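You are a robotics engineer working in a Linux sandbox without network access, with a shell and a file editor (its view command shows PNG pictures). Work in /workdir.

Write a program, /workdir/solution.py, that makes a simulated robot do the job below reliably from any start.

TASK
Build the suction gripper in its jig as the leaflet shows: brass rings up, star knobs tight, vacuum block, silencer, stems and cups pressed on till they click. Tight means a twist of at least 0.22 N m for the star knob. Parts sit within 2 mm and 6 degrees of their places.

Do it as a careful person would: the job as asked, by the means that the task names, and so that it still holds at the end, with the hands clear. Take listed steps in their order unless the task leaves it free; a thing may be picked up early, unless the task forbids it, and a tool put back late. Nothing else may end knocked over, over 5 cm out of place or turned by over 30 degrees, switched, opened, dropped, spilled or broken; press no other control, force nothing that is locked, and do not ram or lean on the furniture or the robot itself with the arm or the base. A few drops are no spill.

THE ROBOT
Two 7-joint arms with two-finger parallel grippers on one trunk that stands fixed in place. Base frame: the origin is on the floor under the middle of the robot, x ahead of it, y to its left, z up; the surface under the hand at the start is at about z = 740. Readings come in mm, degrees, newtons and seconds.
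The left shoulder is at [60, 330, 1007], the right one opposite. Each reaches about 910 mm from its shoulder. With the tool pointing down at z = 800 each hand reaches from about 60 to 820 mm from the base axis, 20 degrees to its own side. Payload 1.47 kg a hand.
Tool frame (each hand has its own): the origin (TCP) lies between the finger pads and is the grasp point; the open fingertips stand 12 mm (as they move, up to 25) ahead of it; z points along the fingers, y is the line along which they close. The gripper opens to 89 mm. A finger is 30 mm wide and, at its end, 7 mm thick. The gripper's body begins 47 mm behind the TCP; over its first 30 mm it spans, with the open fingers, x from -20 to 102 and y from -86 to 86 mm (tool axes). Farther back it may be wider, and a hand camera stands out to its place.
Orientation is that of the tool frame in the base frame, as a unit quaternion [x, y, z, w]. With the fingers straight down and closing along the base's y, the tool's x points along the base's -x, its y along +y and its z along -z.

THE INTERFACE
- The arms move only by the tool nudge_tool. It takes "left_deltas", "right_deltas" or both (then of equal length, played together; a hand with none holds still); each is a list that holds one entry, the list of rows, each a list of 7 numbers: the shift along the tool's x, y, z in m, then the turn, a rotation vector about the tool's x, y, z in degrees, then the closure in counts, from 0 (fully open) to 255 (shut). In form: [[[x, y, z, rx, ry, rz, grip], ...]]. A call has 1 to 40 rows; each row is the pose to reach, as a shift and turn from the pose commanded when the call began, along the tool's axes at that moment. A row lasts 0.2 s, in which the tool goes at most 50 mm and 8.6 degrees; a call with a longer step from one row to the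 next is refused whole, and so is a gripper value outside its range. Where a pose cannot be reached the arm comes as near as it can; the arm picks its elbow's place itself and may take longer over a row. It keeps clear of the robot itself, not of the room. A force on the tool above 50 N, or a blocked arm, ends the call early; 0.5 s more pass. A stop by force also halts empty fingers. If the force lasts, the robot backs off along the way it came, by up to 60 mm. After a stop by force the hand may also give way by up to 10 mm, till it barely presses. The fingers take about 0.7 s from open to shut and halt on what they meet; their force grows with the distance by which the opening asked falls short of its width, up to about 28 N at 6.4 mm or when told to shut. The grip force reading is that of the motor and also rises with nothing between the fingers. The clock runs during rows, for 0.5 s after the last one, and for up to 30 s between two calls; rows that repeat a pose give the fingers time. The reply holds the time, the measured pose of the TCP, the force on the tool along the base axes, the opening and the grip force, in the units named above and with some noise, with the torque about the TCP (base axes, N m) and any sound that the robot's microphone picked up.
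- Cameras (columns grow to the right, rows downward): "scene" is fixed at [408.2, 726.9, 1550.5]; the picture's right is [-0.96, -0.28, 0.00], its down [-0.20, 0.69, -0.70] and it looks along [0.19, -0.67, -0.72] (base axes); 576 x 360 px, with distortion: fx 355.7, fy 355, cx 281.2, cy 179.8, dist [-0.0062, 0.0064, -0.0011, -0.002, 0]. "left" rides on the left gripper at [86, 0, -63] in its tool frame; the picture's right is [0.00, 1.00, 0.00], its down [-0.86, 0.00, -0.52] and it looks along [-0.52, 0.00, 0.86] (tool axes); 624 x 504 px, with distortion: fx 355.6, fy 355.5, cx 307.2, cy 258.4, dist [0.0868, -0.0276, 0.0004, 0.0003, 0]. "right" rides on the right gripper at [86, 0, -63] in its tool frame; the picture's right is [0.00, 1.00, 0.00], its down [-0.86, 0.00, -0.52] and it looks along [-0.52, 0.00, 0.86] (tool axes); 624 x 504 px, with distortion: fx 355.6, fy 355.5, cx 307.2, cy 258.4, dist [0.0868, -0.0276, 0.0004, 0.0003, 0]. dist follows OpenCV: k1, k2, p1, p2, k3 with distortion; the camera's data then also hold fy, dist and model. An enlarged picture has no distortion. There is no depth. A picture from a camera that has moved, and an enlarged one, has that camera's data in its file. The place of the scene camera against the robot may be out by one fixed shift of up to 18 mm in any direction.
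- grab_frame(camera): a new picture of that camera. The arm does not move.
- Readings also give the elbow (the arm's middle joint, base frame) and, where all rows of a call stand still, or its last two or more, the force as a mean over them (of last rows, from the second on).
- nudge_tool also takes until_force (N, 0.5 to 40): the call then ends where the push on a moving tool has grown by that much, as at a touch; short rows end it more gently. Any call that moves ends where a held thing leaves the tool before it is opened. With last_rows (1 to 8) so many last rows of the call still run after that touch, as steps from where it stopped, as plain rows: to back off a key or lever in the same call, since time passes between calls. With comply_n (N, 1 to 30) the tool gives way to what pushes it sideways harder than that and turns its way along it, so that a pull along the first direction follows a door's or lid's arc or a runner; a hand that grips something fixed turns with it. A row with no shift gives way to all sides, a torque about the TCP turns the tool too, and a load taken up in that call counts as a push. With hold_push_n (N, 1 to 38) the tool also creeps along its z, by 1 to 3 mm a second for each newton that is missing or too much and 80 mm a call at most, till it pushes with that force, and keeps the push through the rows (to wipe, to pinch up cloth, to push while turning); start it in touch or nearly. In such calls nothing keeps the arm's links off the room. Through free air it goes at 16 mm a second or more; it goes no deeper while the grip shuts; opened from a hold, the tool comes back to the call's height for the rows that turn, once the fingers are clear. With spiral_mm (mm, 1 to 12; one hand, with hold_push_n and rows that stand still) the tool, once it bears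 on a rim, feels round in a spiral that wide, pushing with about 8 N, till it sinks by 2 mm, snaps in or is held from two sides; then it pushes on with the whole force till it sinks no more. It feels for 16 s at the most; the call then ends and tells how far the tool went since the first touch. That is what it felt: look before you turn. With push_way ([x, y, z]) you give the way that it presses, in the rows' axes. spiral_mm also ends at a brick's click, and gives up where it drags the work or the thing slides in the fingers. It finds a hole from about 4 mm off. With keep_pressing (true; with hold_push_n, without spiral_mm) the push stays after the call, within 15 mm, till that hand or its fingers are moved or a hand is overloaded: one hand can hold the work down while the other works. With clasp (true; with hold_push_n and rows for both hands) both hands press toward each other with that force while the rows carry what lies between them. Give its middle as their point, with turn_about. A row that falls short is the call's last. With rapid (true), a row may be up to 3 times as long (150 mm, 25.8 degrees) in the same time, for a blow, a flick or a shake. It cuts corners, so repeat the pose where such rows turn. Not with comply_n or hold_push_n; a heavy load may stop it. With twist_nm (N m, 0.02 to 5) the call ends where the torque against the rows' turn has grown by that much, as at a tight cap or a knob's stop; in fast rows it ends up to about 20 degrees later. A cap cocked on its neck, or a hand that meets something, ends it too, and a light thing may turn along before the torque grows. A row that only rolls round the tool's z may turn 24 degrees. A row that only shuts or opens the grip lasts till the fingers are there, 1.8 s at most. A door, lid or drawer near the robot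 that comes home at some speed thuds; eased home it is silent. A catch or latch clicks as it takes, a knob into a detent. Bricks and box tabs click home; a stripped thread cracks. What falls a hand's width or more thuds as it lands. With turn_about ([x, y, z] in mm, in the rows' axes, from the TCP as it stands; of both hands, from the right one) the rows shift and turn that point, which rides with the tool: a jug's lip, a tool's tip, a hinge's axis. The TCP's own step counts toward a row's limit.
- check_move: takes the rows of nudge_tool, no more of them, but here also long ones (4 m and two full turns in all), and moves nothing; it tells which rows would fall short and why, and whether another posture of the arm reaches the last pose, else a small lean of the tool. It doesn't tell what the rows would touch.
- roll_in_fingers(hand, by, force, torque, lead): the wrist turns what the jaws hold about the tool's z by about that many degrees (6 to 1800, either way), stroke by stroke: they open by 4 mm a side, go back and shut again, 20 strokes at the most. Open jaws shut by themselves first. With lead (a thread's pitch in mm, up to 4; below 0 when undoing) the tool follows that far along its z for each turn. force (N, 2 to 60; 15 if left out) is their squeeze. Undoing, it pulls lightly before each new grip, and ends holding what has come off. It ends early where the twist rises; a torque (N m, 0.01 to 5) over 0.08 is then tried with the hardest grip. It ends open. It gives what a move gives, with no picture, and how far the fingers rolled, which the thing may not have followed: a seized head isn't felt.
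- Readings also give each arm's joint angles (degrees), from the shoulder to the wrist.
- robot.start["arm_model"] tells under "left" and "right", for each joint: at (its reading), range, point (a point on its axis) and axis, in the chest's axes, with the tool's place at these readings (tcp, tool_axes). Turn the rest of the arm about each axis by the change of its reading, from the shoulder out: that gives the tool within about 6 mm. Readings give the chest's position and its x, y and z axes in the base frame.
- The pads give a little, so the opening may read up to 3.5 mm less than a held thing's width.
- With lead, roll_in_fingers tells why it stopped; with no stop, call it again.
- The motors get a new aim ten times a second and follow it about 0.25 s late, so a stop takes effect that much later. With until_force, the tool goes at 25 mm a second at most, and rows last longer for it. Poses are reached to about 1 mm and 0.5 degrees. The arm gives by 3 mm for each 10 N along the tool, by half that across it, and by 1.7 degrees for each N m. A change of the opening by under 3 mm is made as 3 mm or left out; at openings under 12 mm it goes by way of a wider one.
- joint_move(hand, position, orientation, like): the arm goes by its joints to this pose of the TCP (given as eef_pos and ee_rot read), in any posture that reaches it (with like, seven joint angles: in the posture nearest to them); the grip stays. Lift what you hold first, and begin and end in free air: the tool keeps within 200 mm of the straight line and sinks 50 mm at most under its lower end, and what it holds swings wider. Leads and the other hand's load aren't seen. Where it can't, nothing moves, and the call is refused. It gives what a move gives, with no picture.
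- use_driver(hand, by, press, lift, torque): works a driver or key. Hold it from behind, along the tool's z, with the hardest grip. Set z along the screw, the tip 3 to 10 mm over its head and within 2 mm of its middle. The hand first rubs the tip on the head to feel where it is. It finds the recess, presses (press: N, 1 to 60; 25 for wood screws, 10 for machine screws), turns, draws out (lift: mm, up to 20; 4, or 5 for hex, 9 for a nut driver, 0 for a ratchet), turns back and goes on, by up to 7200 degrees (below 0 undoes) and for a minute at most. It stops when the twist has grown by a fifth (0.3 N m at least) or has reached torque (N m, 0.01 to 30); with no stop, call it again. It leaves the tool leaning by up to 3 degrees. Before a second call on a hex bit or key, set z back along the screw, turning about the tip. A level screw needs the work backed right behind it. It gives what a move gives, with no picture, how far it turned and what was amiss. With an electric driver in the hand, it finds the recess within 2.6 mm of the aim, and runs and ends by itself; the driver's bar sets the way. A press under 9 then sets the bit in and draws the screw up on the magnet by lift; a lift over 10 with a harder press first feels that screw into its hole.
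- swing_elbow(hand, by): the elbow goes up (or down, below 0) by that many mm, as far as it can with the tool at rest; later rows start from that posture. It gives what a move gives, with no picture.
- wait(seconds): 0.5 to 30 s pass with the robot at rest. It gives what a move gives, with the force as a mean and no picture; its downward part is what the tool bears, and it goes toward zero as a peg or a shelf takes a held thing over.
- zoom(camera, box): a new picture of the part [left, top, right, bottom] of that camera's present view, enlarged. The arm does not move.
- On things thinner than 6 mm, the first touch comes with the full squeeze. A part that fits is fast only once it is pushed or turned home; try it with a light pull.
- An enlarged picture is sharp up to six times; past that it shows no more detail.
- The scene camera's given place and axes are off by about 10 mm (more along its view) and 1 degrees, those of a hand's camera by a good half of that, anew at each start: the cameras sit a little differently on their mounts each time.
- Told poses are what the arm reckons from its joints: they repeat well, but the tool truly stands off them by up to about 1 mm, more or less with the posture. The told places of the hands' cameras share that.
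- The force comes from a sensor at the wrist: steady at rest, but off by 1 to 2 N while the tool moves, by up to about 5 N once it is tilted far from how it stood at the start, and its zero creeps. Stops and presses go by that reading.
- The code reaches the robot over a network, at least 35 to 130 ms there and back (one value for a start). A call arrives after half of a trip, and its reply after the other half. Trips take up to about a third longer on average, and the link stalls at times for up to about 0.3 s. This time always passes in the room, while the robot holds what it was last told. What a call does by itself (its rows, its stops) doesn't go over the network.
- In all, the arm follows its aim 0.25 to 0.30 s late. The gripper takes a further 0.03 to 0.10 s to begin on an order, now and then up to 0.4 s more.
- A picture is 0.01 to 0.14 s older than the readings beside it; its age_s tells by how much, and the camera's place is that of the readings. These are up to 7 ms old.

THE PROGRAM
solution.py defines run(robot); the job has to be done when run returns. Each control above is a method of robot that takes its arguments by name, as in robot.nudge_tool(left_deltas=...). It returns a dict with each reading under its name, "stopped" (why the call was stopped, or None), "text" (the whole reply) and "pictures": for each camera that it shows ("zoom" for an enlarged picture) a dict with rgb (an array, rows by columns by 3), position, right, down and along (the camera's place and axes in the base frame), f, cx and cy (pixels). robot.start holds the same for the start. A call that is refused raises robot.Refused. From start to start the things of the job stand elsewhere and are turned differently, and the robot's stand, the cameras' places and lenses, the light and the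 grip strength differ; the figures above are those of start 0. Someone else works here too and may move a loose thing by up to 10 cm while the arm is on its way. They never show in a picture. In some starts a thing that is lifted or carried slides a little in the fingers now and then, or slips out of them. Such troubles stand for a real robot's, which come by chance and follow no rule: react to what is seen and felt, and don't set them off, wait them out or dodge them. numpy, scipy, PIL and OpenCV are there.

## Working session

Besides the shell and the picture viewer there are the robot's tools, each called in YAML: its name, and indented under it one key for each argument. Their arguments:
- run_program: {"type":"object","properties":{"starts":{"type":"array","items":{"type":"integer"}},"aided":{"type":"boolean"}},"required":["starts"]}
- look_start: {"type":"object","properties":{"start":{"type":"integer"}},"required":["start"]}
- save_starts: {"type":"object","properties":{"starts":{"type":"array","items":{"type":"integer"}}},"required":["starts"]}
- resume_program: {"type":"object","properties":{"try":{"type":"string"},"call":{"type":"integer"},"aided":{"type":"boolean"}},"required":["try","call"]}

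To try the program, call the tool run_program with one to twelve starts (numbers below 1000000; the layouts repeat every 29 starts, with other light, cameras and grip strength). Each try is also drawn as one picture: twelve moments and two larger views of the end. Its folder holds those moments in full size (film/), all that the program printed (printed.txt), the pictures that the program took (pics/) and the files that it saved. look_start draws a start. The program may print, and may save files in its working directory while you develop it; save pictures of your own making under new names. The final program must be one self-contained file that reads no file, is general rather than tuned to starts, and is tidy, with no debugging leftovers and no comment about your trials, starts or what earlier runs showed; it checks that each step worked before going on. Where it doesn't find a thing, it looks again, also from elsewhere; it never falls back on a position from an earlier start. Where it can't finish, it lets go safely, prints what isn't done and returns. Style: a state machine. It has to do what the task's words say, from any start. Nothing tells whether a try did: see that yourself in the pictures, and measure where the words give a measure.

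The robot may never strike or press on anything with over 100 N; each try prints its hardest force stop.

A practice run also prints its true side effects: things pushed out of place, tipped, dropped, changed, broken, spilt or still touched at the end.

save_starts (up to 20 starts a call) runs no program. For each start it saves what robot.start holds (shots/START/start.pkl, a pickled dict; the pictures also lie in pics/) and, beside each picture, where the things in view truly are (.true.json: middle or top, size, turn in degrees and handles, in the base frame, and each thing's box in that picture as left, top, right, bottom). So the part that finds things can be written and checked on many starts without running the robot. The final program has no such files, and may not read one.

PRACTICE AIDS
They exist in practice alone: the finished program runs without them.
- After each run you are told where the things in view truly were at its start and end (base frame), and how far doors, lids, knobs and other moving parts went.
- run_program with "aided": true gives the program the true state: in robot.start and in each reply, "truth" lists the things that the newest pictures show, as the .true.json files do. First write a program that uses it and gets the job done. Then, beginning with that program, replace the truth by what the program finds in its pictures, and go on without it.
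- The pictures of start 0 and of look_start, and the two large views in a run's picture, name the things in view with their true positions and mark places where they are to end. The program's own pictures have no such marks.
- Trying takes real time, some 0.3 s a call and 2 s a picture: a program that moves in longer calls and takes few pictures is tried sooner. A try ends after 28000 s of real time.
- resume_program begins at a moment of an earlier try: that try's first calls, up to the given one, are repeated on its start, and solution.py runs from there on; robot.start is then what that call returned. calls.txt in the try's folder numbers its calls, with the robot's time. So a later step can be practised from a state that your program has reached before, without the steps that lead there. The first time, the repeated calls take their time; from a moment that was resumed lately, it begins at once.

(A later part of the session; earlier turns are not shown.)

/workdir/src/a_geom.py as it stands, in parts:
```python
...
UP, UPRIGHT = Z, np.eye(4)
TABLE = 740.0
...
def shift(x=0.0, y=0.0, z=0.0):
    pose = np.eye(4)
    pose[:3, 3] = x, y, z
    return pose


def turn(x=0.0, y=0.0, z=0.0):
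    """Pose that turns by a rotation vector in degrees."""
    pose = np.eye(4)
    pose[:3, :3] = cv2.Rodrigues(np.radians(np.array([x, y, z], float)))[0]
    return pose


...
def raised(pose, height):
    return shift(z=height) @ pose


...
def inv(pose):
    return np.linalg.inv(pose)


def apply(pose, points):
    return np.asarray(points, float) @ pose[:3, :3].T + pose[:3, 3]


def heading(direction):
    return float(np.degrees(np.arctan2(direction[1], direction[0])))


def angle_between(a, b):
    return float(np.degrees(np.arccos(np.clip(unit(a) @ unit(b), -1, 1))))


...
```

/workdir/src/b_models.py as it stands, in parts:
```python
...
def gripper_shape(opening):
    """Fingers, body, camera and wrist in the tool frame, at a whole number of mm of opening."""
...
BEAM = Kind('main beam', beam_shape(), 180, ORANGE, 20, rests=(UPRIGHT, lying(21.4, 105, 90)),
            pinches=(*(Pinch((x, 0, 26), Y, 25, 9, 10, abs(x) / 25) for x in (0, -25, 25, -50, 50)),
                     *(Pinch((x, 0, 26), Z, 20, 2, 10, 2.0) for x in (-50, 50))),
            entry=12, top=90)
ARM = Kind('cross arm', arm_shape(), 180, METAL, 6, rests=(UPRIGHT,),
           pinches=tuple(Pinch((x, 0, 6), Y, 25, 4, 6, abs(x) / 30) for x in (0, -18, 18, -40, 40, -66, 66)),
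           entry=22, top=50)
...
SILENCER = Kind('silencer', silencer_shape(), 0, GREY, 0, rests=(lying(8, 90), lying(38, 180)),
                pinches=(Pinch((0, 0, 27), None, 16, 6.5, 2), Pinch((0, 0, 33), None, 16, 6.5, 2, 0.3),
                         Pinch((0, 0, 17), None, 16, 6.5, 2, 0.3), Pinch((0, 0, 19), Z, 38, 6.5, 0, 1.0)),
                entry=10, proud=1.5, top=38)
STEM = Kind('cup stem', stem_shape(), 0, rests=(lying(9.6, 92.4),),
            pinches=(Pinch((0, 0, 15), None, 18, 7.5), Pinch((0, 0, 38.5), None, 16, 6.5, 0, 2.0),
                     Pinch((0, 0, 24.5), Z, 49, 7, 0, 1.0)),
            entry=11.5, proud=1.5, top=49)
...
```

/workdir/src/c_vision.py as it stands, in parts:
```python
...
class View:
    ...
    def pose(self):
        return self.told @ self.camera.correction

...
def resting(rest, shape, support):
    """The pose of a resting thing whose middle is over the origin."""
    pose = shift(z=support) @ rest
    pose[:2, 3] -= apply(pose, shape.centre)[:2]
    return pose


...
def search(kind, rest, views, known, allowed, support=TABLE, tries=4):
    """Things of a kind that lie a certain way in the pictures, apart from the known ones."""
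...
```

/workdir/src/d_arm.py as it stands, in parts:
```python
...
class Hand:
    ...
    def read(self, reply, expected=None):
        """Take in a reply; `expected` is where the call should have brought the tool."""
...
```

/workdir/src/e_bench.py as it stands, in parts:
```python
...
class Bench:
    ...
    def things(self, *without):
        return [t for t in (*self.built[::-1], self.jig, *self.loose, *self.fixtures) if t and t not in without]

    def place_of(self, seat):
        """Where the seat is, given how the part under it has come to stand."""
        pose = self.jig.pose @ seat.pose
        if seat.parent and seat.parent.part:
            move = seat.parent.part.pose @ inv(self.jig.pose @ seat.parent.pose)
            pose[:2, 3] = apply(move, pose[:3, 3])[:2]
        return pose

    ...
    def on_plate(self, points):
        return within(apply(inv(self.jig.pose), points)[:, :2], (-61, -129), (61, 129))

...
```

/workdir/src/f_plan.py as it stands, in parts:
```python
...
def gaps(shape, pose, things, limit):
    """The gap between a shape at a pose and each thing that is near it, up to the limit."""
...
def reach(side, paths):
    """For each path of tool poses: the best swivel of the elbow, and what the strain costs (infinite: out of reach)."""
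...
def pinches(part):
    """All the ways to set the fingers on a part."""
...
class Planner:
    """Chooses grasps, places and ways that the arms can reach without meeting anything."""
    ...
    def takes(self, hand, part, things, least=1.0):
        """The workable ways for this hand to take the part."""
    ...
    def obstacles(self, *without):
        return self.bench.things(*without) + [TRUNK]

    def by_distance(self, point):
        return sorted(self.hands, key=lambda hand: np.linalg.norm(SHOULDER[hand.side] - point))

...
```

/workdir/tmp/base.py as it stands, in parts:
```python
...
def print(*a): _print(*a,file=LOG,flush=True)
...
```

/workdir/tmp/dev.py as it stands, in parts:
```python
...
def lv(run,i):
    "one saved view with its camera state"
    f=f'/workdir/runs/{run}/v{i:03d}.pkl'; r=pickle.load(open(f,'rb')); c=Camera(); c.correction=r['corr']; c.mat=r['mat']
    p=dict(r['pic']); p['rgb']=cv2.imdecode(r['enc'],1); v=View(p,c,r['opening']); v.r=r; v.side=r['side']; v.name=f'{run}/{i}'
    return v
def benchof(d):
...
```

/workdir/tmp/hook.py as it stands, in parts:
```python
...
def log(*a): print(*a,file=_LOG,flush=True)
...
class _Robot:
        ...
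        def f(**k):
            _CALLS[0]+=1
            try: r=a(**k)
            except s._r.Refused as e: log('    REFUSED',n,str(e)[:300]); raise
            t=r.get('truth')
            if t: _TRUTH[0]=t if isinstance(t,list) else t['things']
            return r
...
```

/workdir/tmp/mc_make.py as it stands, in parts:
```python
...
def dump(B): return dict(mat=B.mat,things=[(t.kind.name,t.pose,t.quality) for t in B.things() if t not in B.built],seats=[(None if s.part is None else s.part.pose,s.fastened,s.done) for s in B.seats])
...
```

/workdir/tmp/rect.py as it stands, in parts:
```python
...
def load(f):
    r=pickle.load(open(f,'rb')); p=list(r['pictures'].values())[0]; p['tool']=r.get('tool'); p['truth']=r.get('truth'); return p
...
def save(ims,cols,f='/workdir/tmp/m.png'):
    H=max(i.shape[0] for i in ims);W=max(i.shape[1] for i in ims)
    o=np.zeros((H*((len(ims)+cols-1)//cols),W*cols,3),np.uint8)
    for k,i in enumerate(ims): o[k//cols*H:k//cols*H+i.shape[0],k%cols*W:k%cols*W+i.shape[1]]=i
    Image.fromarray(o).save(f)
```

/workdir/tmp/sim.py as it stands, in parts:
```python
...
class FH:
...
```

View /workdir/runs/038_start43/film.png

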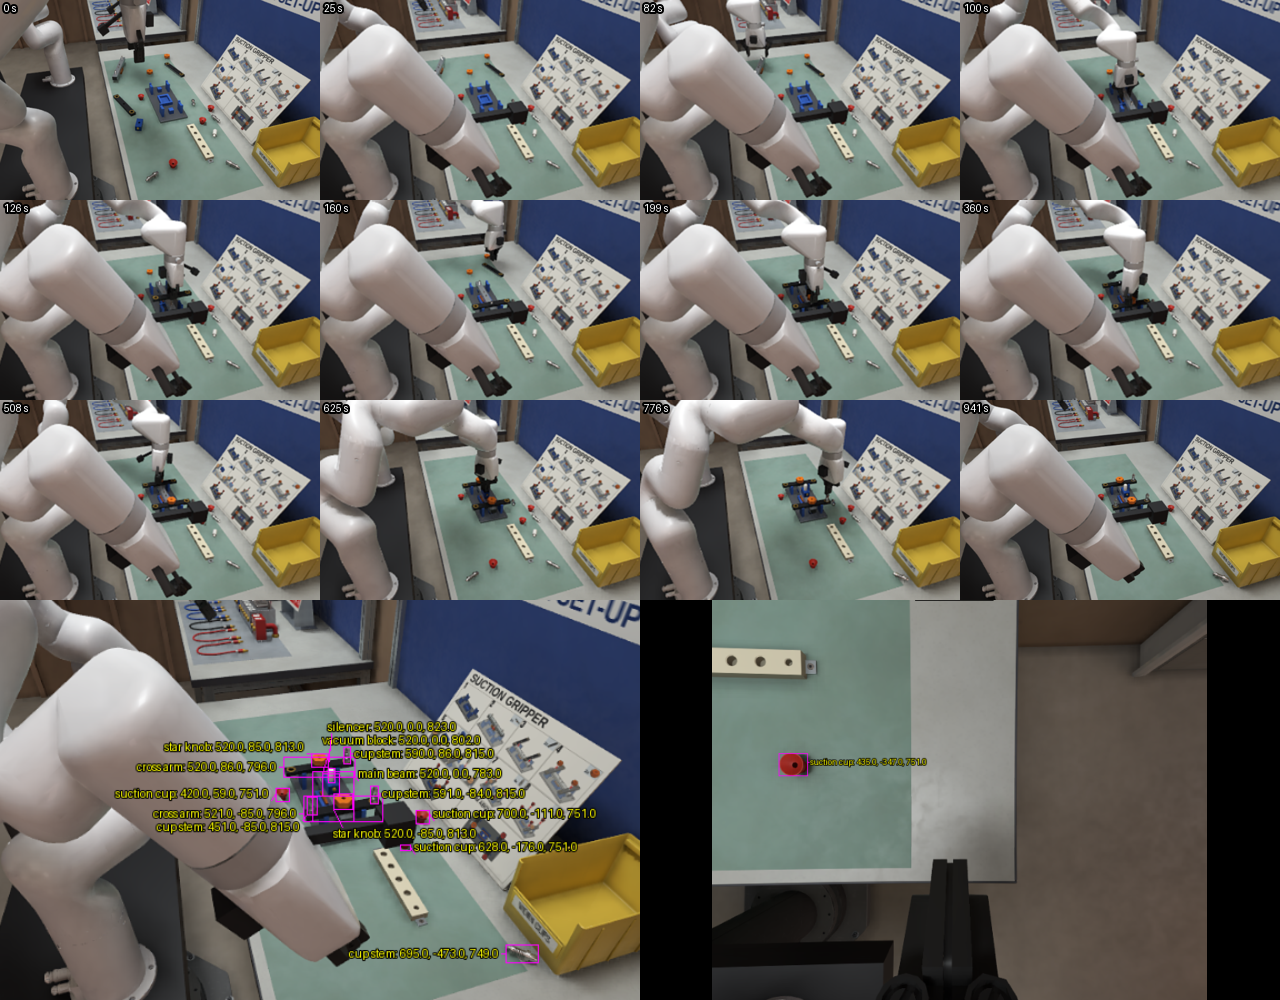

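```bash
cd /workdir && cat tmp/sim.py | head -50; cat > tmp/b4.py <<'P'
__name__='x'
exec(open('/workdir/tmp/sim.py').read())
B=benchof(pickle.load(open('runs/038_start43/s0411_choose.pkl','rb'))['bench']); H=[FH('right'),FH('left')]; P=Planner(B,H)
part=[t for t in B.loose if t.kind is STEM][0]; things=P.obstacles(part)
print(part.centre,part.pose[:3,2],[(t.kind.name,t.pose[:3,3].round(),round(heading(t.pose[:,0]))) for t in B.fixtures])
print('gap',list(gaps(part.shape,part.pose,B.fixtures,100)))
S=list(pinches(part)); sw,st=reach('right',np.array([(s.before,s.pose,s.after) for s in S]))
import collections; c=collections.Counter()
for s,k in zip(S,st):
    g=min(gaps(gripper_shape(round(s.span+6)),s.pose,things,20),default=20)
    c[(s.width,round(angle_between(s.pose[:3,2],-UP)),round(heading(s.pose[:3,2])),'reach' if k<np.inf else '-','free' if g>1 else '-')]+=1
for k in sorted(c): 
    if 'free' in k: print(k,c[k])
ims=[lv('038_start38',i).rgb for i in (31,34)]+[lv('038_start43',86).rgb]
save(ims,3,sc=0.8)
P
python3 tmp/b4.py
```

```text
# offline: plan the whole job on a stored bench
exec(open('/workdir/tmp/dev.py').read())
K={k.name:k for k in (BEAM,ARM,KNOB,BLOCK,SILENCER,STEM,CUP,JIG,RACK,BIN,LEAFLET)}
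class FH:
    def __init__(s,side):
        s.side=side; s.parked=True; s.held=None; s.opening=88
        s.pose=overhead(380,560*np.sign(SHOULDER[side][1])); s.joints=solve_arm(side,s.pose)[0][0]
def loadbench(f):
    d=pickle.load(open(f,'rb')); B=Bench(); mat=None
    if isinstance(d,dict): mat=d['mat']; d=d['things']
    for n,p,q in d:
        t=Thing(K[n],p,q)
        if t.kind is JIG: B.jig=t
        elif t.kind in PARTS: B.loose.append(t)
        else: B.fixtures.append(t)
    B.mat=B.jig.pose[:2,3]+np.array([[-230,-500],[170,500]]) if mat is None else mat
    return B
def desc(c):
    t,l=c.take,c.leave; o=inv(t.pose)@c.part.pose
    return f"{c.part.kind.name:12s} {c.hand.side[0]} at {c.part.centre[:2].round()} tilt {angle_between(t.pose[:3,2],-UP):.0f} w {t.span:.0f}/{t.opening:.0f} sw {t.swivel} cost {t.cost:.1f} -> {'seat' if c.seat else 'SPOT'} {l.target[:2,3].round()} tilt {angle_between(l.pose[:3,2],-UP):.0f} hd {heading(l.pose[:3,2]+l.pose[:3,0]):.0f} op {l.opening:.0f} sw {l.swivel} cost {l.cost:.1f}"
def simulate(B,verbose=True,routes=True):
    H=[FH('right'),FH('left')]; P=Planner(B,H); n=0; T0=time.time(); notes=[]
    def go(h,pose,sw):
        if not routes: return ''
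        for o in H:
            if o is not h and not o.parked:
                o.pose=overhead(380,560*np.sign(SHOULDER[o.side][1])); q=solve_arm(o.side,o.pose)[0][0]
                try: P.route(o,q)
                except Setback: notes.append('noroute-park')
                o.joints=q; o.parked=True
        q=solve_arm(h.side,pose,sw)[0][0]
        try: r=len(P.route(h,q))
        except Setback: r='X'; notes.append('noroute')
        h.joints=q; h.pose=pose; h.parked=False
        return str(r)
    def at(h,pose,sw): h.pose=pose; h.joints=solve_arm(h.side,pose,sw)[0][0]
    while n<30:
        seat=next((s for s in B.seats if not s.done),None)
        if seat is None: break
        n+=1; t0=time.time()
        if not any(p.kind is seat.kind for p in B.loose): notes.append('missing '+seat.kind.name); seat.done=True; continue
        c=(seat.kind is ARM and P.clearing()) or P.next_carry(seat)
        if not c: notes.append('NOPLAN '+seat.kind.name); seat.done=True; continue
        t1=time.time(); h=c.hand
        r=go(h,c.take.before,c.take.swivel); B.loose.remove(c.part); at(h,c.take.after,c.take.swivel)
        h.opening=c.take.width; h.held=Held(c.part.kind,inv(c.take.pose)@c.part.pose,1)
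        r+=go(h,c.leave.before,c.leave.swivel); h.held=None; h.opening=c.leave.opening
        extra=''
        if c.seat:
            seat.part=Thing(seat.kind,B.place_of(seat)); seat.done=True
[ 695.6  -474.36  748.51] [-0.66  0.75 -0.04] [('rack', array([ 571., -271.,  740.]), 0), ('bin', array([ 842., -451.,  740.]), 1), ('leaflet', array([ 739., -136.,  740.]), 2)]
gap [np.float64(100.0), np.float64(6.82209565945891), np.float64(100.0)]
```

View /workdir/tmp/m.png

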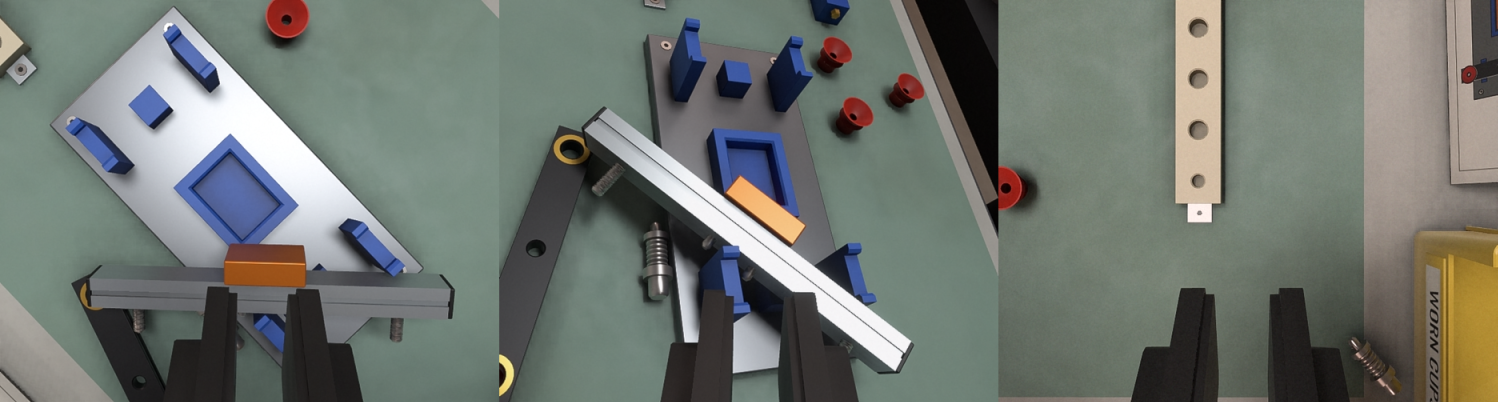

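```bash
cd /workdir && cat > tmp/b5.py <<'P'
__name__='x'
exec(open('/workdir/tmp/sim.py').read())
import re
for d in sorted(glob.glob('runs/02[3-9]_*')+glob.glob('runs/03[68]_*')):
    if not os.path.exists(d+'/log.txt'): continue
    L=open(d+'/log.txt').read().split('\n'); J=None
    for i,l in enumerate(L):
        if l.startswith('STATE pick'): pick=l
        if l.startswith('SETBACK Dropped'):
            m=re.search(r'#(\d+) \w (\w+) \[([^\]]*)\]',L[i-1]); n=int(m.group(1)); p=np.array(m.group(3).split(),float); kind=re.search(r'\d+ (\w[\w ]*) [lr] at \[([^\]]*)\]',pick)
            fs=[f for f in sorted(glob.glob(d+'/s*_choose.pkl')) if int(f.split('/s')[-1][:4])>n]; pre=[f for f in sorted(glob.glob(d+'/s*_search.pkl')) if int(f.split('/s')[-1][:4])>n]
            if not fs or not pre: continue
            B=benchof(pickle.load(open(fs[0],'rb'))['bench']); B0=benchof(pickle.load(open(pre[0],'rb'))['bench'])
            new=[t for t in B.loose if t.kind.name==kind.group(1) and all(np.linalg.norm(t.centre-o.centre)>8 for o in B0.loose)]
            j=inv(B.jig.pose); src=np.array(kind.group(2).split(),float)
            print(d[5:],kind.group(1)[-8:],m.group(2),'from',apply(j,src)[:2].round(),'hand',apply(j,p).round(),'->',[(apply(j,t.centre).round().tolist(),round(angle_between(t.pose[:3,2],UP))) for t in new])
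B=benchof(pickle.load(open('runs/038_start38/s0353_choose.pkl','rb'))['bench'])
for t in B.loose:
    if t.kind is BEAM: print(t.centre,t.pose[:3,:3],t.quality)
P
python3 tmp/b5.py
```

```text
024_start11 cup stem pick from [118. -11.] hand [119. -12.  81.] -> [([152.0, -25.0, 9.0], 92)]
026_start11 ross arm pick from [-26. 514.] hand [-25. 515.  82.] -> [([-26.0, 527.0, 6.0], 0)]
026_start12 ross arm drive from [-108.  180.] hand [-106.  179.  142.] -> [([-106.0, 179.0, 6.0], 0)]
026_start12 ross arm drive from [187. 251.] hand [127. 206. 124.] -> [([156.0, 249.0, 6.0], 0)]
026_start18 silencer drive from [  82. -294.] hand [  62. -225.  153.] -> [([-7.0, -263.0, 8.0], 90)]
026_start18 cup stem drive from [   6. -217.] hand [ -26. -174.  123.] -> [([-81.0, -131.0, 9.0], 92)]
026_start18 cup stem pick from [-147.  133.] hand [-145.  128.   82.] -> [([-163.0, 121.0, 9.0], 92)]
029_start23 silencer drive from [  57. -150.] hand [ -19. -215.   83.] -> [([-14.0, -228.0, 8.0], 90)]
029_start24 um block pick from [ 120. -215.] hand [ 121. -215.   84.] -> [([114.0, -209.0, 12.0], 180)]
029_start28 ain beam drive from [-185.  105.] hand [-164.   93.  104.] -> [([-163.0, 95.0, 29.0], 0)]
029_start28 cup stem pick from [-152. -146.] hand [-151. -159.   79.] -> [([-152.0, -154.0, 9.0], 92)]
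038_start38 ain beam drive from [-153.  202.] hand [ -5.  11. 124.] -> []
038_start38 ross arm pick from [-177.  163.] hand [-177.  162.   82.] -> [([-177.0, 160.0, 6.0], 0)]
038_start42 cup stem pick from [-139.  163.] hand [-136.  163.   81.] -> [([-162.0, 160.0, 9.0], 92)]
038_start42 cup stem pick from [-162.  160.] hand [-161.  160.   82.] -> [([-172.0, 164.0, 9.0], 92)]
038_start43 ross arm pick from [148. 277.] hand [148. 278.  83.] -> [([138.0, 278.0, 6.0], 0)]
038_start43 cup stem drive from [ 112. -406.] hand [  90. -364.  130.] -> [([175.0, -473.0, 9.0], 92)]
[537.63  75.28 768.5 ] [[-0.71 -0.7  -0.  ]
 [ 0.7  -0.71 -0.  ]
 [ 0.   -0.    1.  ]] 0.603536069393158
```

```bash
cd /workdir && mkdir -p tmp/mc2 && cat > tmp/mc2_gen.py <<'P'
__name__='x'
exec(open('/workdir/tmp/sim.py').read())
rng=np.random.default_rng(1); C=[]
fs=sorted(glob.glob('runs/029_*/s*_choose.pkl')+glob.glob('runs/036_*/s*_choose.pkl')+glob.glob('runs/038_*/s*_choose.pkl'))
fs=[f for f in fs if not any(k in f for k in ('start32','start38','start24'))]
tot=0
while len(C)<120:
    f=fs[rng.integers(len(fs))]; d=pickle.load(open(f,'rb'))['bench']; B=benchof(d)
    seat=next((s for s in B.seats if not s.done),None)
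    if seat is None or seat.part or seat.kind in (BEAM,ARM): continue
    parts=[t for t in B.loose if t.kind is seat.kind]
    if not parts: continue
    part=parts[rng.integers(len(parts))]; kind=part.kind; B.loose=[t for t in B.loose if t.kind is not kind]; things=B.things()
    k=rng.random()**3; p=part.centre*(1-k)+k*B.place_of(seat)[:3,3]; p=p[:2]+rng.normal(0,12,2)
    rest=kind.rests[0 if kind in (STEM,SILENCER) else rng.integers(len(kind.rests))]; yaw=rng.uniform(0,360)
    def at(p):
        sup=TABLE+10*bool(B.on_plate(np.array([[*p,TABLE]]))[0]); return shift(*p)@turn(z=yaw)@resting(rest,kind.shape,sup+0.3)
    ok=lambda p: min(gaps(kind.shape,at(p),things,3),default=3)>0.05
    if not ok(p): continue
    a=rng.uniform(0,2*np.pi); u=np.array([np.cos(a),np.sin(a)]); hit=False
    for _ in range(int(rng.exponential(55))):
        if B.on_plate(np.array([[*p,TABLE]]))[0] and not B.on_plate(np.array([[*(p+u),TABLE]]))[0]:
            q=p+u
            for _ in range(60):
                if ok(q): break
                q=q+u
            if ok(q): p=q; continue
        if not ok(p+u): hit=True; break
        p=p+u
    if p[0]<B.mat[0,0]-10: continue
    tot+=1
    if min(gaps(kind.shape,raised(at(p),3),[t for t in things if t not in B.loose],25),default=25)>=25: continue
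    d=dict(d); d['things']=[t for t in d['things'] if t[0]!=kind.name]+[(kind.name,raised(at(p),-0.3),0.9)]
    C.append((f,kind.name,round(angle_between(rest[:3,2],UP)),d))
print(len(C),'cramped of',tot); pickle.dump(C,open('tmp/mc2/cases.pkl','wb'))
P
python3 tmp/mc2_gen.py
cat > tmp/mc2_takes.py <<'P'
__name__='x'
exec(open('/workdir/tmp/sim.py').read())
C=pickle.load(open('/workdir/tmp/mc2/cases.pkl','rb'))
def case(i):
    run,name,r,d=C[i]; B=benchof(d); H=[FH('right'),FH('left')]
    return B,H,Planner(B,H),next(s for s in B.seats if not s.done)
if __name__=='x' and len(sys.argv)>1:
  n=0
  for i in eval(sys.argv[1]):
    B,H,P,seat=case(i); part=B.loose[-1]; things=[t for t in P.obstacles(part) if t not in B.loose]
    r=[any(next(P.takes(h,part,things,least),None) for h in P.by_distance(part.centre)) for least in (1.0,)]
    if not r[0]:
        near=min(things,key=lambda t:next(gaps(part.shape,raised(part.pose,3),[t],60),60)); n+=1
        print(i,C[i][1].split()[-1],C[i][2],near.kind.name,apply(inv(B.jig.pose),part.centre).round(),end=' | ',flush=True)
  print('\nno take:',n)
P
(python3 tmp/mc2_takes.py 'range(0,60)' > tmp/o1.txt & python3 tmp/mc2_takes.py 'range(60,120)' > tmp/o2.txt; wait); cat tmp/o1.txt tmp/o2.txt
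```

```text
120 cramped of 336
2 stem 92 bin [ 188. -444.    9.] | 21 cup 180 jig [76. 65. 11.] | 23 silencer 90 jig [ 76. -16.   8.] | 24 stem 92 jig [ -71. -125.    9.] | 28 cup 75 jig [ 88. -51.  12.] | 38 cup 75 rack [  80. -343.   12.] | 40 stem 92 jig [52. 55. 19.] | 49 stem 92 leaflet [192. -61.   9.] | 50 silencer 90 jig [ 90. -87.   8.] | 51 stem 92 jig [ 104. -103.    9.] | 56 cup 180 jig [76. 77. 11.] | 57 stem 92 jig [86. 87.  9.] | 
no take: 12
67 cup 75 leaflet [163. -48.  12.] | 87 stem 92 jig [-47.  46.  19.] | 92 stem 92 jig [-59. -49.  19.] | 93 stem 92 bin [ 182. -436.    9.] | 103 stem 92 jig [  73. -115.    9.] | 111 silencer 90 jig [ -36. -143.    8.] | 117 silencer 90 jig [ 45. -22.  18.] | 119 silencer 90 jig [ 23. -43.  18.] | 
no take: 8
```

```bash
cd /workdir; ls; wc -l src/*.py; cat src/a_geom.py src/b_models.py
```

```text
__pycache__
cl.sh
dg.sh
f.sh
lg.sh
log.txt
mk.sh
old
pics
runs
sh.sh
shots
solution.py
src
start0
tmp
   210 src/a_geom.py
   203 src/b_models.py
   592 src/c_vision.py
   214 src/d_arm.py
   133 src/e_bench.py
   434 src/f_plan.py
   450 src/g_task.py
  2236 total
"""Builds the suction gripper in its jig, in the order of the leaflet.

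The hand cameras are calibrated on the jig, and the parts are found by fitting their edges to the pictures.
Each part is then taken, measured between the fingers, lowered into its seat by eye and by feel, screwed tight
or pressed till it clicks, and looked at once more. `Builder`, at the end, is the state machine that does this.
Lengths are in mm, angles in degrees and forces in newtons; poses are 4 x 4 matrices in the base frame.
"""
import heapq
import itertools
from dataclasses import dataclass, replace
from enum import Enum, auto
from functools import lru_cache

import cv2
import numpy as np
from scipy.optimize import least_squares
from scipy.spatial.transform import Rotation

X, Y, Z = np.eye(3)
UP, UPRIGHT = Z, np.eye(4)
TABLE = 740.0
MAT, GREY, RED, ORANGE, YELLOW, BLUE, CREAM, DARK = (1 << i for i in range(8))


# ------------------------------------------------------------------ geometry

def unit(v):
    v = np.asarray(v, float)
    return v / np.maximum(np.linalg.norm(v, axis=-1, keepdims=True), 1e-9)


def dot(a, b):
    return (a * b).sum(-1)


def shift(x=0.0, y=0.0, z=0.0):
    pose = np.eye(4)
    pose[:3, 3] = x, y, z
    return pose


def turn(x=0.0, y=0.0, z=0.0):
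    """Pose that turns by a rotation vector in degrees."""
    pose = np.eye(4)
    pose[:3, :3] = cv2.Rodrigues(np.radians(np.array([x, y, z], float)))[0]
    return pose


def small(v):
    """Pose from a shift (mm) and a rotation vector (degrees)."""
    return shift(*v[:3]) @ turn(*v[3:6])


def about(point, move):
    return shift(*point) @ move @ shift(*-np.asarray(point))


def raised(pose, height):
    return shift(z=height) @ pose


def vector(pose):
    return np.r_[pose[:3, 3], Rotation.from_matrix(pose[:3, :3]).as_rotvec(degrees=True)]


def inv(pose):
    return np.linalg.inv(pose)


def apply(pose, points):
    return np.asarray(points, float) @ pose[:3, :3].T + pose[:3, 3]


def heading(direction):
    return float(np.degrees(np.arctan2(direction[1], direction[0])))


def angle_between(a, b):
    return float(np.degrees(np.arccos(np.clip(unit(a) @ unit(b), -1, 1))))


def wrap(angle, period=360.0):
    return (angle + period / 2) % period - period / 2


def within(points, low, high):
    return ((points > low) & (points < high)).all(-1)


def grid(*ticks):
    return np.array(list(itertools.product(*ticks)), float)


def spaced(a, b, step):
    """Evenly spread points between a and b, without the ends."""
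    a, b = np.asarray(a, float), np.asarray(b, float)
    n = max(1, round(np.linalg.norm(b - a) / step))
    return a + np.multiply.outer((np.arange(n) + 0.5) / n, b - a)


def circle(x, y, z, r, step):
    t = np.linspace(0, 2 * np.pi, max(8, round(2 * np.pi * r / step)), endpoint=False)
    return np.c_[x + r * np.cos(t), y + r * np.sin(t), z + 0 * t], np.c_[-np.sin(t), np.cos(t), 0 * t]


def loop(corners):
    return [(corners[i - 1], corners[i]) for i in range(len(corners))]


def rectangle(x0, x1, y0, y1, z):
    return loop([(x0, y0, z), (x1, y0, z), (x1, y1, z), (x0, y1, z)])


def uprights(x0, x1, y0, y1, z0, z1):
    return [((x, y, z0), (x, y, z1)) for x in (x0, x1) for y in (y0, y1)]


def wireframe(x0, x1, y0, y1, z0, z1):
    return rectangle(x0, x1, y0, y1, z0) + rectangle(x0, x1, y0, y1, z1) + uprights(x0, x1, y0, y1, z0, z1)


class Shape:
    """A rigid form: its solids, their coloured skin, and the edges that a camera can see on it.

    boxes are (x0, x1, y0, y1, z0, z1, colour); cones and cores are (x, y, z0, r0, z1, r1, colour)
    about z, and cones also show an outline; lines are (from, to); rings are (x, y, z, r) about z;
    bores are rings that lie sunk in the top and show from above.
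    """

    def __init__(self, boxes=(), cones=(), cores=(), lines=(), rings=(), bores=(), step=2.0, grain=4.0,
                 see_through=False):
        boxes = np.array(boxes, float).reshape(-1, 7)
        self.low = np.minimum(boxes[:, 0:6:2], boxes[:, 1:6:2])
        self.high = np.maximum(boxes[:, 0:6:2], boxes[:, 1:6:2])
        self.cones = np.array(cones, float).reshape(-1, 7)
        self.rounds = np.array([*cones, *cores], float).reshape(-1, 7)
        self.step, self.see_through = step, see_through
        self.bores = [circle(*ring, step / 2) for ring in bores]
        strokes = [(np.zeros((0, 3)), np.zeros((0, 3)))] + [circle(*ring, step) for ring in rings]
        strokes += [self.stroke(a, b) for a, b in lines]
        self.points, self.tangents = (np.vstack(part) for part in zip(*strokes))
        patches = []
        for low, high, colour in zip(self.low, self.high, boxes[:, 6]):
            ticks = [np.r_[a, spaced(a, b, grain), b] for a, b in zip(low, high)]
            lattice = np.stack(np.meshgrid(*ticks), -1).reshape(-1, 3)
            faces = ((lattice == low) | (lattice == high)).sum(1)
            patches += [(lattice[faces == 1], colour), (lattice[faces > 1], 0)]
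        for x, y, z0, r0, z1, r1, colour in self.rounds:
            patches += [(circle(x, y, z, r, grain)[0], colour) for z, r in spaced((z0, r0), (z1, r1), grain)]
            for z, rim in ((z0, r0), (z1, r1)):
                patches += [(circle(x, y, z, r, grain)[0], colour) for r in spaced(0, rim, grain)]
                patches.append((circle(x, y, z, rim, grain)[0], 0))
        skin = np.vstack([points for points, _ in patches])
        colours = np.concatenate([np.full(len(points), int(colour)) for points, colour in patches])
        outside = self.distance(skin) > -0.3
        self.skin, self.colours = skin[outside], colours[outside]
        self.bounds = self.skin.min(0), self.skin.max(0)
        self.centre = sum(self.bounds) / 2
        self.radius = np.linalg.norm(self.skin - self.centre, axis=1).max()

    def stroke(self, a, b):
        points = spaced(a, b, self.step)
        return points, np.tile(unit(np.subtract(b, a)), (len(points), 1))

    def edges(self, eye):
        """The edge points that can be seen from the eye, and their directions."""
        strokes = [(self.points, self.tangents)]
        for x, y, z0, r0, z1, r1, _ in self.cones:
            rel = eye - [x, y, z0]
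            c = (r0 + (r1 - r0) / (z1 - z0) * rel[2]) / max(np.hypot(rel[0], rel[1]), 1e-6)
            if abs(c) < 1:
                for t in np.arctan2(rel[1], rel[0]) + np.array([-1, 1]) * np.arccos(c):
                    strokes.append(self.stroke((x + r0 * np.cos(t), y + r0 * np.sin(t), z0),
                                               (x + r1 * np.cos(t), y + r1 * np.sin(t), z1)))
        points, tangents = (np.vstack(part) for part in zip(*strokes))
        seen = ~self.hides(points, eye) | self.see_through
        strokes = [(points[seen], tangents[seen])] + self.bores * bool(eye[2] > np.hypot(eye[0], eye[1]))
        return tuple(np.vstack(part) for part in zip(*strokes))

    def hides(self, points, eye, grow=-0.2):
        """Which of the points this shape hides from the eye."""
        points = points[:, None]
        ray = eye - points
        ray = np.where(np.abs(ray) < 1e-6, 1e-6, ray)
        t0, t1 = (self.low - grow - points) / ray, (self.high + grow - points) / ray
        hidden = (np.maximum(np.minimum(t0, t1).max(2), 0) < np.minimum(np.maximum(t0, t1).min(2), 1)).any(1)
        x, y, z0, r0, z1, r1, _ = self.rounds.T
        (px, py, pz), (dx, dy, dz) = np.moveaxis(points, 2, 0), np.moveaxis(ray, 2, 0)
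        t0, t1 = (z0 - grow - pz) / dz, (z1 + grow - pz) / dz
        low, high = np.maximum(np.minimum(t0, t1), 0), np.minimum(np.maximum(t0, t1), 1)
        nearest = np.clip(((x - px) * dx + (y - py) * dy) / (dx * dx + dy * dy), low, high)
        for t in (low, nearest, high):
            radius = r0 + (r1 - r0) * (pz + t * dz - z0) / (z1 - z0) + grow
            hidden |= ((low < high) & (np.hypot(px + t * dx - x, py + t * dy - y) < radius)).any(1)
        return hidden

    def distance(self, points):
        """How far each point is from the shape; below zero inside it."""
        best = np.full(len(points), 1e4)
        for low, high in zip(self.low, self.high):
            best = np.minimum(best, beyond(*(np.abs(points - (low + high) / 2) - (high - low) / 2).T))
        for x, y, z0, r0, z1, r1, _ in self.rounds:
            radial = np.hypot(points[:, 0] - x, points[:, 1] - y) - np.interp(points[:, 2], (z0, z1), (r0, r1))
            best = np.minimum(best, beyond(radial, np.abs(points[:, 2] - (z0 + z1) / 2) - (z1 - z0) / 2))
        return best


def beyond(*gaps):
    """Signed distance from the gaps along perpendicular axes."""
    return np.sqrt(sum(np.maximum(gap, 0) ** 2 for gap in gaps)) + np.minimum(np.maximum.reduce(gaps), 0)


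# ------------------------------------------------------------------ the things, in mm

SIDES = (-1, 1)
METAL = GREY | DARK


def lathe(profile, colour, ribs=(), bores=()):
    """A turned part from its (z, radius) profile."""
    cones = [(0, 0, z0, r0, z1, r1, colour) for (z0, r0), (z1, r1) in zip(profile, profile[1:]) if z1 > z0]
    return Shape(cones=cones, rings=[(0, 0, z, r) for z, r in [*profile, *ribs]], bores=bores, step=1.0, grain=3.0)


def jig_shape():
    boxes = [(-61, 61, -129, 129, 0, 10, METAL), (-20, 20, -25, 25, 10, 14, BLUE)]
    lines = rectangle(-60.8, 60.8, -129, 129, 10) + rectangle(-19.7, 19.7, -25, 25, 26)
    lines += wireframe(-26.9, 26.9, -33.9, 33.9, 10, 26)
    for s in SIDES:
        y = 85 * s
        boxes += [(19.7 * s, 26.9 * s, -33.9, 33.9, 10, 26, BLUE), (-20, 20, 25 * s, 33.9 * s, 10, 26, BLUE),
                  (-9.9, 9.9, y - 9.9, y + 9.9, 10, 30, BLUE)]
        lines += wireframe(-9.9, 9.9, y - 9.9, y + 9.9, 10, 30)
        for x0, x1 in ((37.1, 46.9), (-37.1, -46.9)):
            boxes.append((x0, x1, y - 18.8, y + 18.8, 10, 49.8, BLUE))
            lines += rectangle(x0, x1, y - 18.8, y + 18.8, 10) + uprights(x0, x1, y - 18.8, y + 18.8, 10, 56)
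            lines += [((x, y - 13.3, 49.8), (x, y + 13.3, 49.8)) for x in (x0, x1)]
            for k in SIDES:
                boxes.append((x0, x1, y + 13.3 * k, y + 18.8 * k, 49.8, 56, BLUE))
                lines += [((x0, y + k * side, z), (x1, y + k * side, z)) for side, z in ((18.8, 56), (13.3, 49.8))]
    return Shape(boxes, lines=lines, step=3.0)


def rack_shape():
    boxes = [(-16.5, 16.5, -88, 88, 0, 14, CREAM), (-9, 9, -103, 103, 0, 3, 0)]
    rings = [(0, y, 14, 6.5) for y in (-36, 0, 36, 72)] + [(0, -68, 14, 5)]
    return Shape(boxes, lines=rectangle(-16.5, 16.5, -88, 88, 14), rings=rings, step=3.0)


def bin_shape():
    lines = [((-114, -70, 0), (-114, 70, 0)), ((-120, -61, 80), (-120, 61, 80))]
    for s in SIDES:
        lines += [((-114, 70 * s, 0), (-118, 75 * s, 125)), ((-118, 75 * s, 125), (-60, 75 * s, 125))]
    return Shape([(-120, 117, -75, 75, 0, 125, YELLOW)], lines=lines, step=5.0, grain=10.0, see_through=True)


def leaflet_shape():
    """The leaflet on its stand; the origin is the middle of its lower edge."""
    def face(y, s):
        return 0.5 * s, y, 0.866 * s

    heights = (0, 6, 14, 24, 40, 60, 85, 115, 150, 190, 230, 265)
    boxes = [(0.577 * z0 - 1, 193, -211, 211, z0, z1, 0) for z0, z1 in zip(heights, heights[1:])]
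    lines = [(face(y, 3), face(y, 188)) for y in (-210, -201, 0, 201, 210)]
    lines += [(face(y, 99), face(y, 188)) for y in (-100, 100)]
    lines += [(face(-201, s), face(201, s)) for s in (2, 11, 98, 187)]
    return Shape(boxes, lines=lines, step=8.0, grain=12.0, see_through=True)


def beam_shape():
    bar, foot = (-114.8, 114.8, -12.6, 12.6, 15.7, 35.8), (-24.4, 24.4, -17.9, 17.9, 0, 15.7)
    pegs = [(x * s, r, z) for s in SIDES for x, r, z in ((85, 3.85, 58), (15, 2.9, 42))]
    return Shape([(*bar, METAL), (*foot, ORANGE)], cones=[(x, 0, 35.8, r, z - 1, r, METAL) for x, r, z in pegs],
                 lines=wireframe(*bar) + wireframe(*foot), rings=[(x, 0, z, r - 0.85) for x, r, z in pegs])


def arm_shape():
    bar = (-85, 85, -12.5, 12.5, 0.3, 11.7)
    rings = [(70 * s, 0, 12, r) for s in SIDES for r in (7.3, 11)] + [(0, 0, 12, 5.3)]
    shape = Shape([(*bar, METAL)], lines=wireframe(*bar), rings=rings, step=1.5)
    ringed = (shape.skin[:, 2] > 11.6) & (np.hypot(np.abs(shape.skin[:, 0]) - 70, shape.skin[:, 1]) < 13)
    shape.colours[ringed] = 0
    brass = np.vstack([circle(70 * s, 0, 12, 9.2, 1.0)[0] for s in SIDES])
    shape.skin = np.vstack([shape.skin, brass])
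    shape.colours = np.r_[shape.colours, np.full(len(brass), YELLOW | CREAM)]
    return shape


def knob_shape():
    t = np.radians(np.arange(0, 360, 5))
    r = 17.8 + 1.3 * np.cos(6 * t)
    lines = [line for z, inset in ((8.4, 0), (21.3, 0), (22, 0.7))
             for line in loop(np.c_[(r - inset) * np.cos(t), (r - inset) * np.sin(t), z + 0 * t])]
    lobes = [(13.6 * np.cos(a), 13.6 * np.sin(a), 8.4, 5.3, 21.4, 5.3, ORANGE) for a in t[::12]]
    return Shape(cones=[(0, 0, 0, 8.9, 8.4, 8.9, ORANGE)], cores=[(0, 0, 8.4, 16.3, 21.4, 16.3, ORANGE), *lobes],
                 lines=lines, rings=[(0, 0, 21.5, 4.35), (0, 0, 0, 4.7), (0, 0, 0, 8.9)])


def block_shape():
    body = (-24, 24, -12.95, 12.95, 0.15, 23.85)
    rings = [(0, 0, 23.9, 5), (-15, 0, 0, 4), (15, 0, 0, 4)]
    return Shape([(*body, BLUE), (-30, 30, -4, 4, 10, 18, YELLOW)], lines=wireframe(*body), rings=rings, step=1.2)


def silencer_shape():
    return lathe([(0, 2.5), (1.5, 4), (10, 4), (10, 8), (36.4, 8), (38, 6.4)], GREY)


def stem_shape():
    profile = [(0, 4.8), (1.2, 6), (11.5, 6), (11.5, 9), (17.5, 9), (17.5, 6.8), (36.5, 6.8), (36.5, 8),
               (40.5, 8), (40.5, 3.5), (47.9, 3.5), (49, 2.4)]
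    return lathe(profile, 0, ribs=[(z, 6.8) for z in (20.5, 22.5, 26.5, 28.5, 32.5, 34.5)])


def cup_shape():
    profile = [(0, 9), (9, 9), (12, 12.5), (15, 9.7), (22, 14.9)]
    return lathe(profile, RED, ribs=[(22, 13.9)], bores=[(0, 0, 15.8, 3.6)])


@lru_cache(None)
def gripper_shape(opening):
    """Fingers, body, camera and wrist in the tool frame, at a whole number of mm of opening."""
    half, tip = opening / 2, fingertip(opening)
    knuckle = np.interp(opening, (0, 19, 44, 89), (54, 61, 72, 86))
    boxes = [(-24, 24, -51, 51, -100, -42, 0), (-36, 36, -51, 51, -150, -100, 0), (-57, -24, -30, 30, -120, -78, 0),
             (20, 100, -20, 20, -130, -80, 0), (70, 96, -14, 14, -104, -65, 0), (70, 108, -14, 14, -104, -80, 0)]
    for s in SIDES:
        boxes += [(-15, 15, half * s, (half + 7) * s, tip - 13, tip, 0),
                  (-15, 15, half * s, (half + 12) * s, tip - 38, tip - 13, 0),
                  (-17, 17, half * s, (half + 26) * s, tip - 56, tip - 36, 0),
                  (-19, 19, min(half, 25) * s, knuckle * s, -95, tip - 52, 0)]
    return Shape(boxes, cores=[(0, 0, -295, 46, -150, 44, 0)], grain=12.0)


def fingertip(opening):
    """How far the fingertips stand ahead of the TCP."""
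    return float(np.interp(opening, (0, 19, 44, 68, 89), (24.5, 25, 23.5, 19, 12)))


@dataclass
class Pinch:
    """A way to take a part: the pads close on `centre` along `axis` (None: any diameter), `width` apart.

    The fingers go down to `depth` below the centre; the face that they press on reaches `face` above it.
    """
    centre: tuple
    axis: tuple
    width: float
    depth: float
    face: float = 0.0
    cost: float = 0.0


@dataclass(eq=False)
class Kind:
    """A kind of thing, which looks the same every `period` degrees about its z (0: it is round).

    Its middle lies within `key_reach` of something of the colour `key`. `rests` are the ways it can lie,
    the handiest first. It enters its seat by `entry`, and stands `proud` of it until it is fastened;
    for that the fingertips come down to the height `top`, `work_opening` apart.
    """
    name: str
    shape: Shape
    period: float = 360.0
    key: int = 0
    key_reach: float = 0.0
    rests: tuple = ()
    pinches: tuple = ()
    entry: float = 0.0
    proud: float = 0.0
    top: float = 0.0
    work_opening: float = 0.0
    grip_opening: float = 0.0

    @property
    def keyed(self):
        """Whether its turn matters in its seat."""
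        return self.period == 180


def lying(height, angle, spin=0.0):
    return shift(z=height) @ turn(y=angle) @ turn(z=spin)


JIG = Kind('jig', jig_shape(), 180, BLUE)
RACK = Kind('rack', rack_shape())
BIN = Kind('bin', bin_shape())
LEAFLET = Kind('leaflet', leaflet_shape())
BEAM = Kind('main beam', beam_shape(), 180, ORANGE, 20, rests=(UPRIGHT, lying(21.4, 105, 90)),
            pinches=(*(Pinch((x, 0, 26), Y, 25, 9, 10, abs(x) / 25) for x in (0, -25, 25, -50, 50)),
                     *(Pinch((x, 0, 26), Z, 20, 2, 10, 2.0) for x in (-50, 50))),
            entry=12, top=90)
ARM = Kind('cross arm', arm_shape(), 180, METAL, 6, rests=(UPRIGHT,),
           pinches=tuple(Pinch((x, 0, 6), Y, 25, 4, 6, abs(x) / 30) for x in (0, -18, 18, -40, 40, -66, 66)),
           entry=22, top=50)
KNOB = Kind('star knob', knob_shape(), 60, ORANGE, 6, rests=(UPRIGHT, lying(19, 90), lying(5.2, 36), lying(22, 180)),
            pinches=(Pinch((0, 0, 15), None, 38, 7, 6), Pinch((0, 0, 11), Z, 22, 7, 6, 1.0)),
            entry=10.3, proud=7.3, top=9.5, work_opening=52)
BLOCK = Kind('vacuum block', block_shape(), 180, BLUE, 6, rests=(UPRIGHT, lying(13, 90, 90), lying(24, 180)),
             pinches=(*(Pinch((x, 0, 12), Y, 26, 8, 10, abs(x) / 20) for x in (0, -12, 12)),
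                      Pinch((0, 0, 14), X, 60, 10, 0, 1.5), Pinch((0, 0, 12), Z, 24, 8, 10, 1.0)),
             entry=6, proud=1, top=24, work_opening=14)
SILENCER = Kind('silencer', silencer_shape(), 0, GREY, 0, rests=(lying(8, 90), lying(38, 180)),
                pinches=(Pinch((0, 0, 27), None, 16, 6.5, 2), Pinch((0, 0, 33), None, 16, 6.5, 2, 0.3),
                         Pinch((0, 0, 17), None, 16, 6.5, 2, 0.3), Pinch((0, 0, 19), Z, 38, 6.5, 0, 1.0)),
                entry=10, proud=1.5, top=38)
STEM = Kind('cup stem', stem_shape(), 0, rests=(lying(9.6, 92.4),),
            pinches=(Pinch((0, 0, 15), None, 18, 7.5), Pinch((0, 0, 38.5), None, 16, 6.5, 0, 2.0),
                     Pinch((0, 0, 24.5), Z, 49, 7, 0, 1.0)),
            entry=11.5, proud=1.5, top=49)
CUP = Kind('suction cup', cup_shape(), 0, RED, 4, rests=(UPRIGHT, lying(8.8, 75), lying(22, 180)),
           pinches=(Pinch((0, 0, 20), None, 30, 10), Pinch((0, 0, 12), None, 30, 9, 0, 1.5)),
           entry=8.5, proud=1.5, top=22, work_opening=10, grip_opening=19)
```

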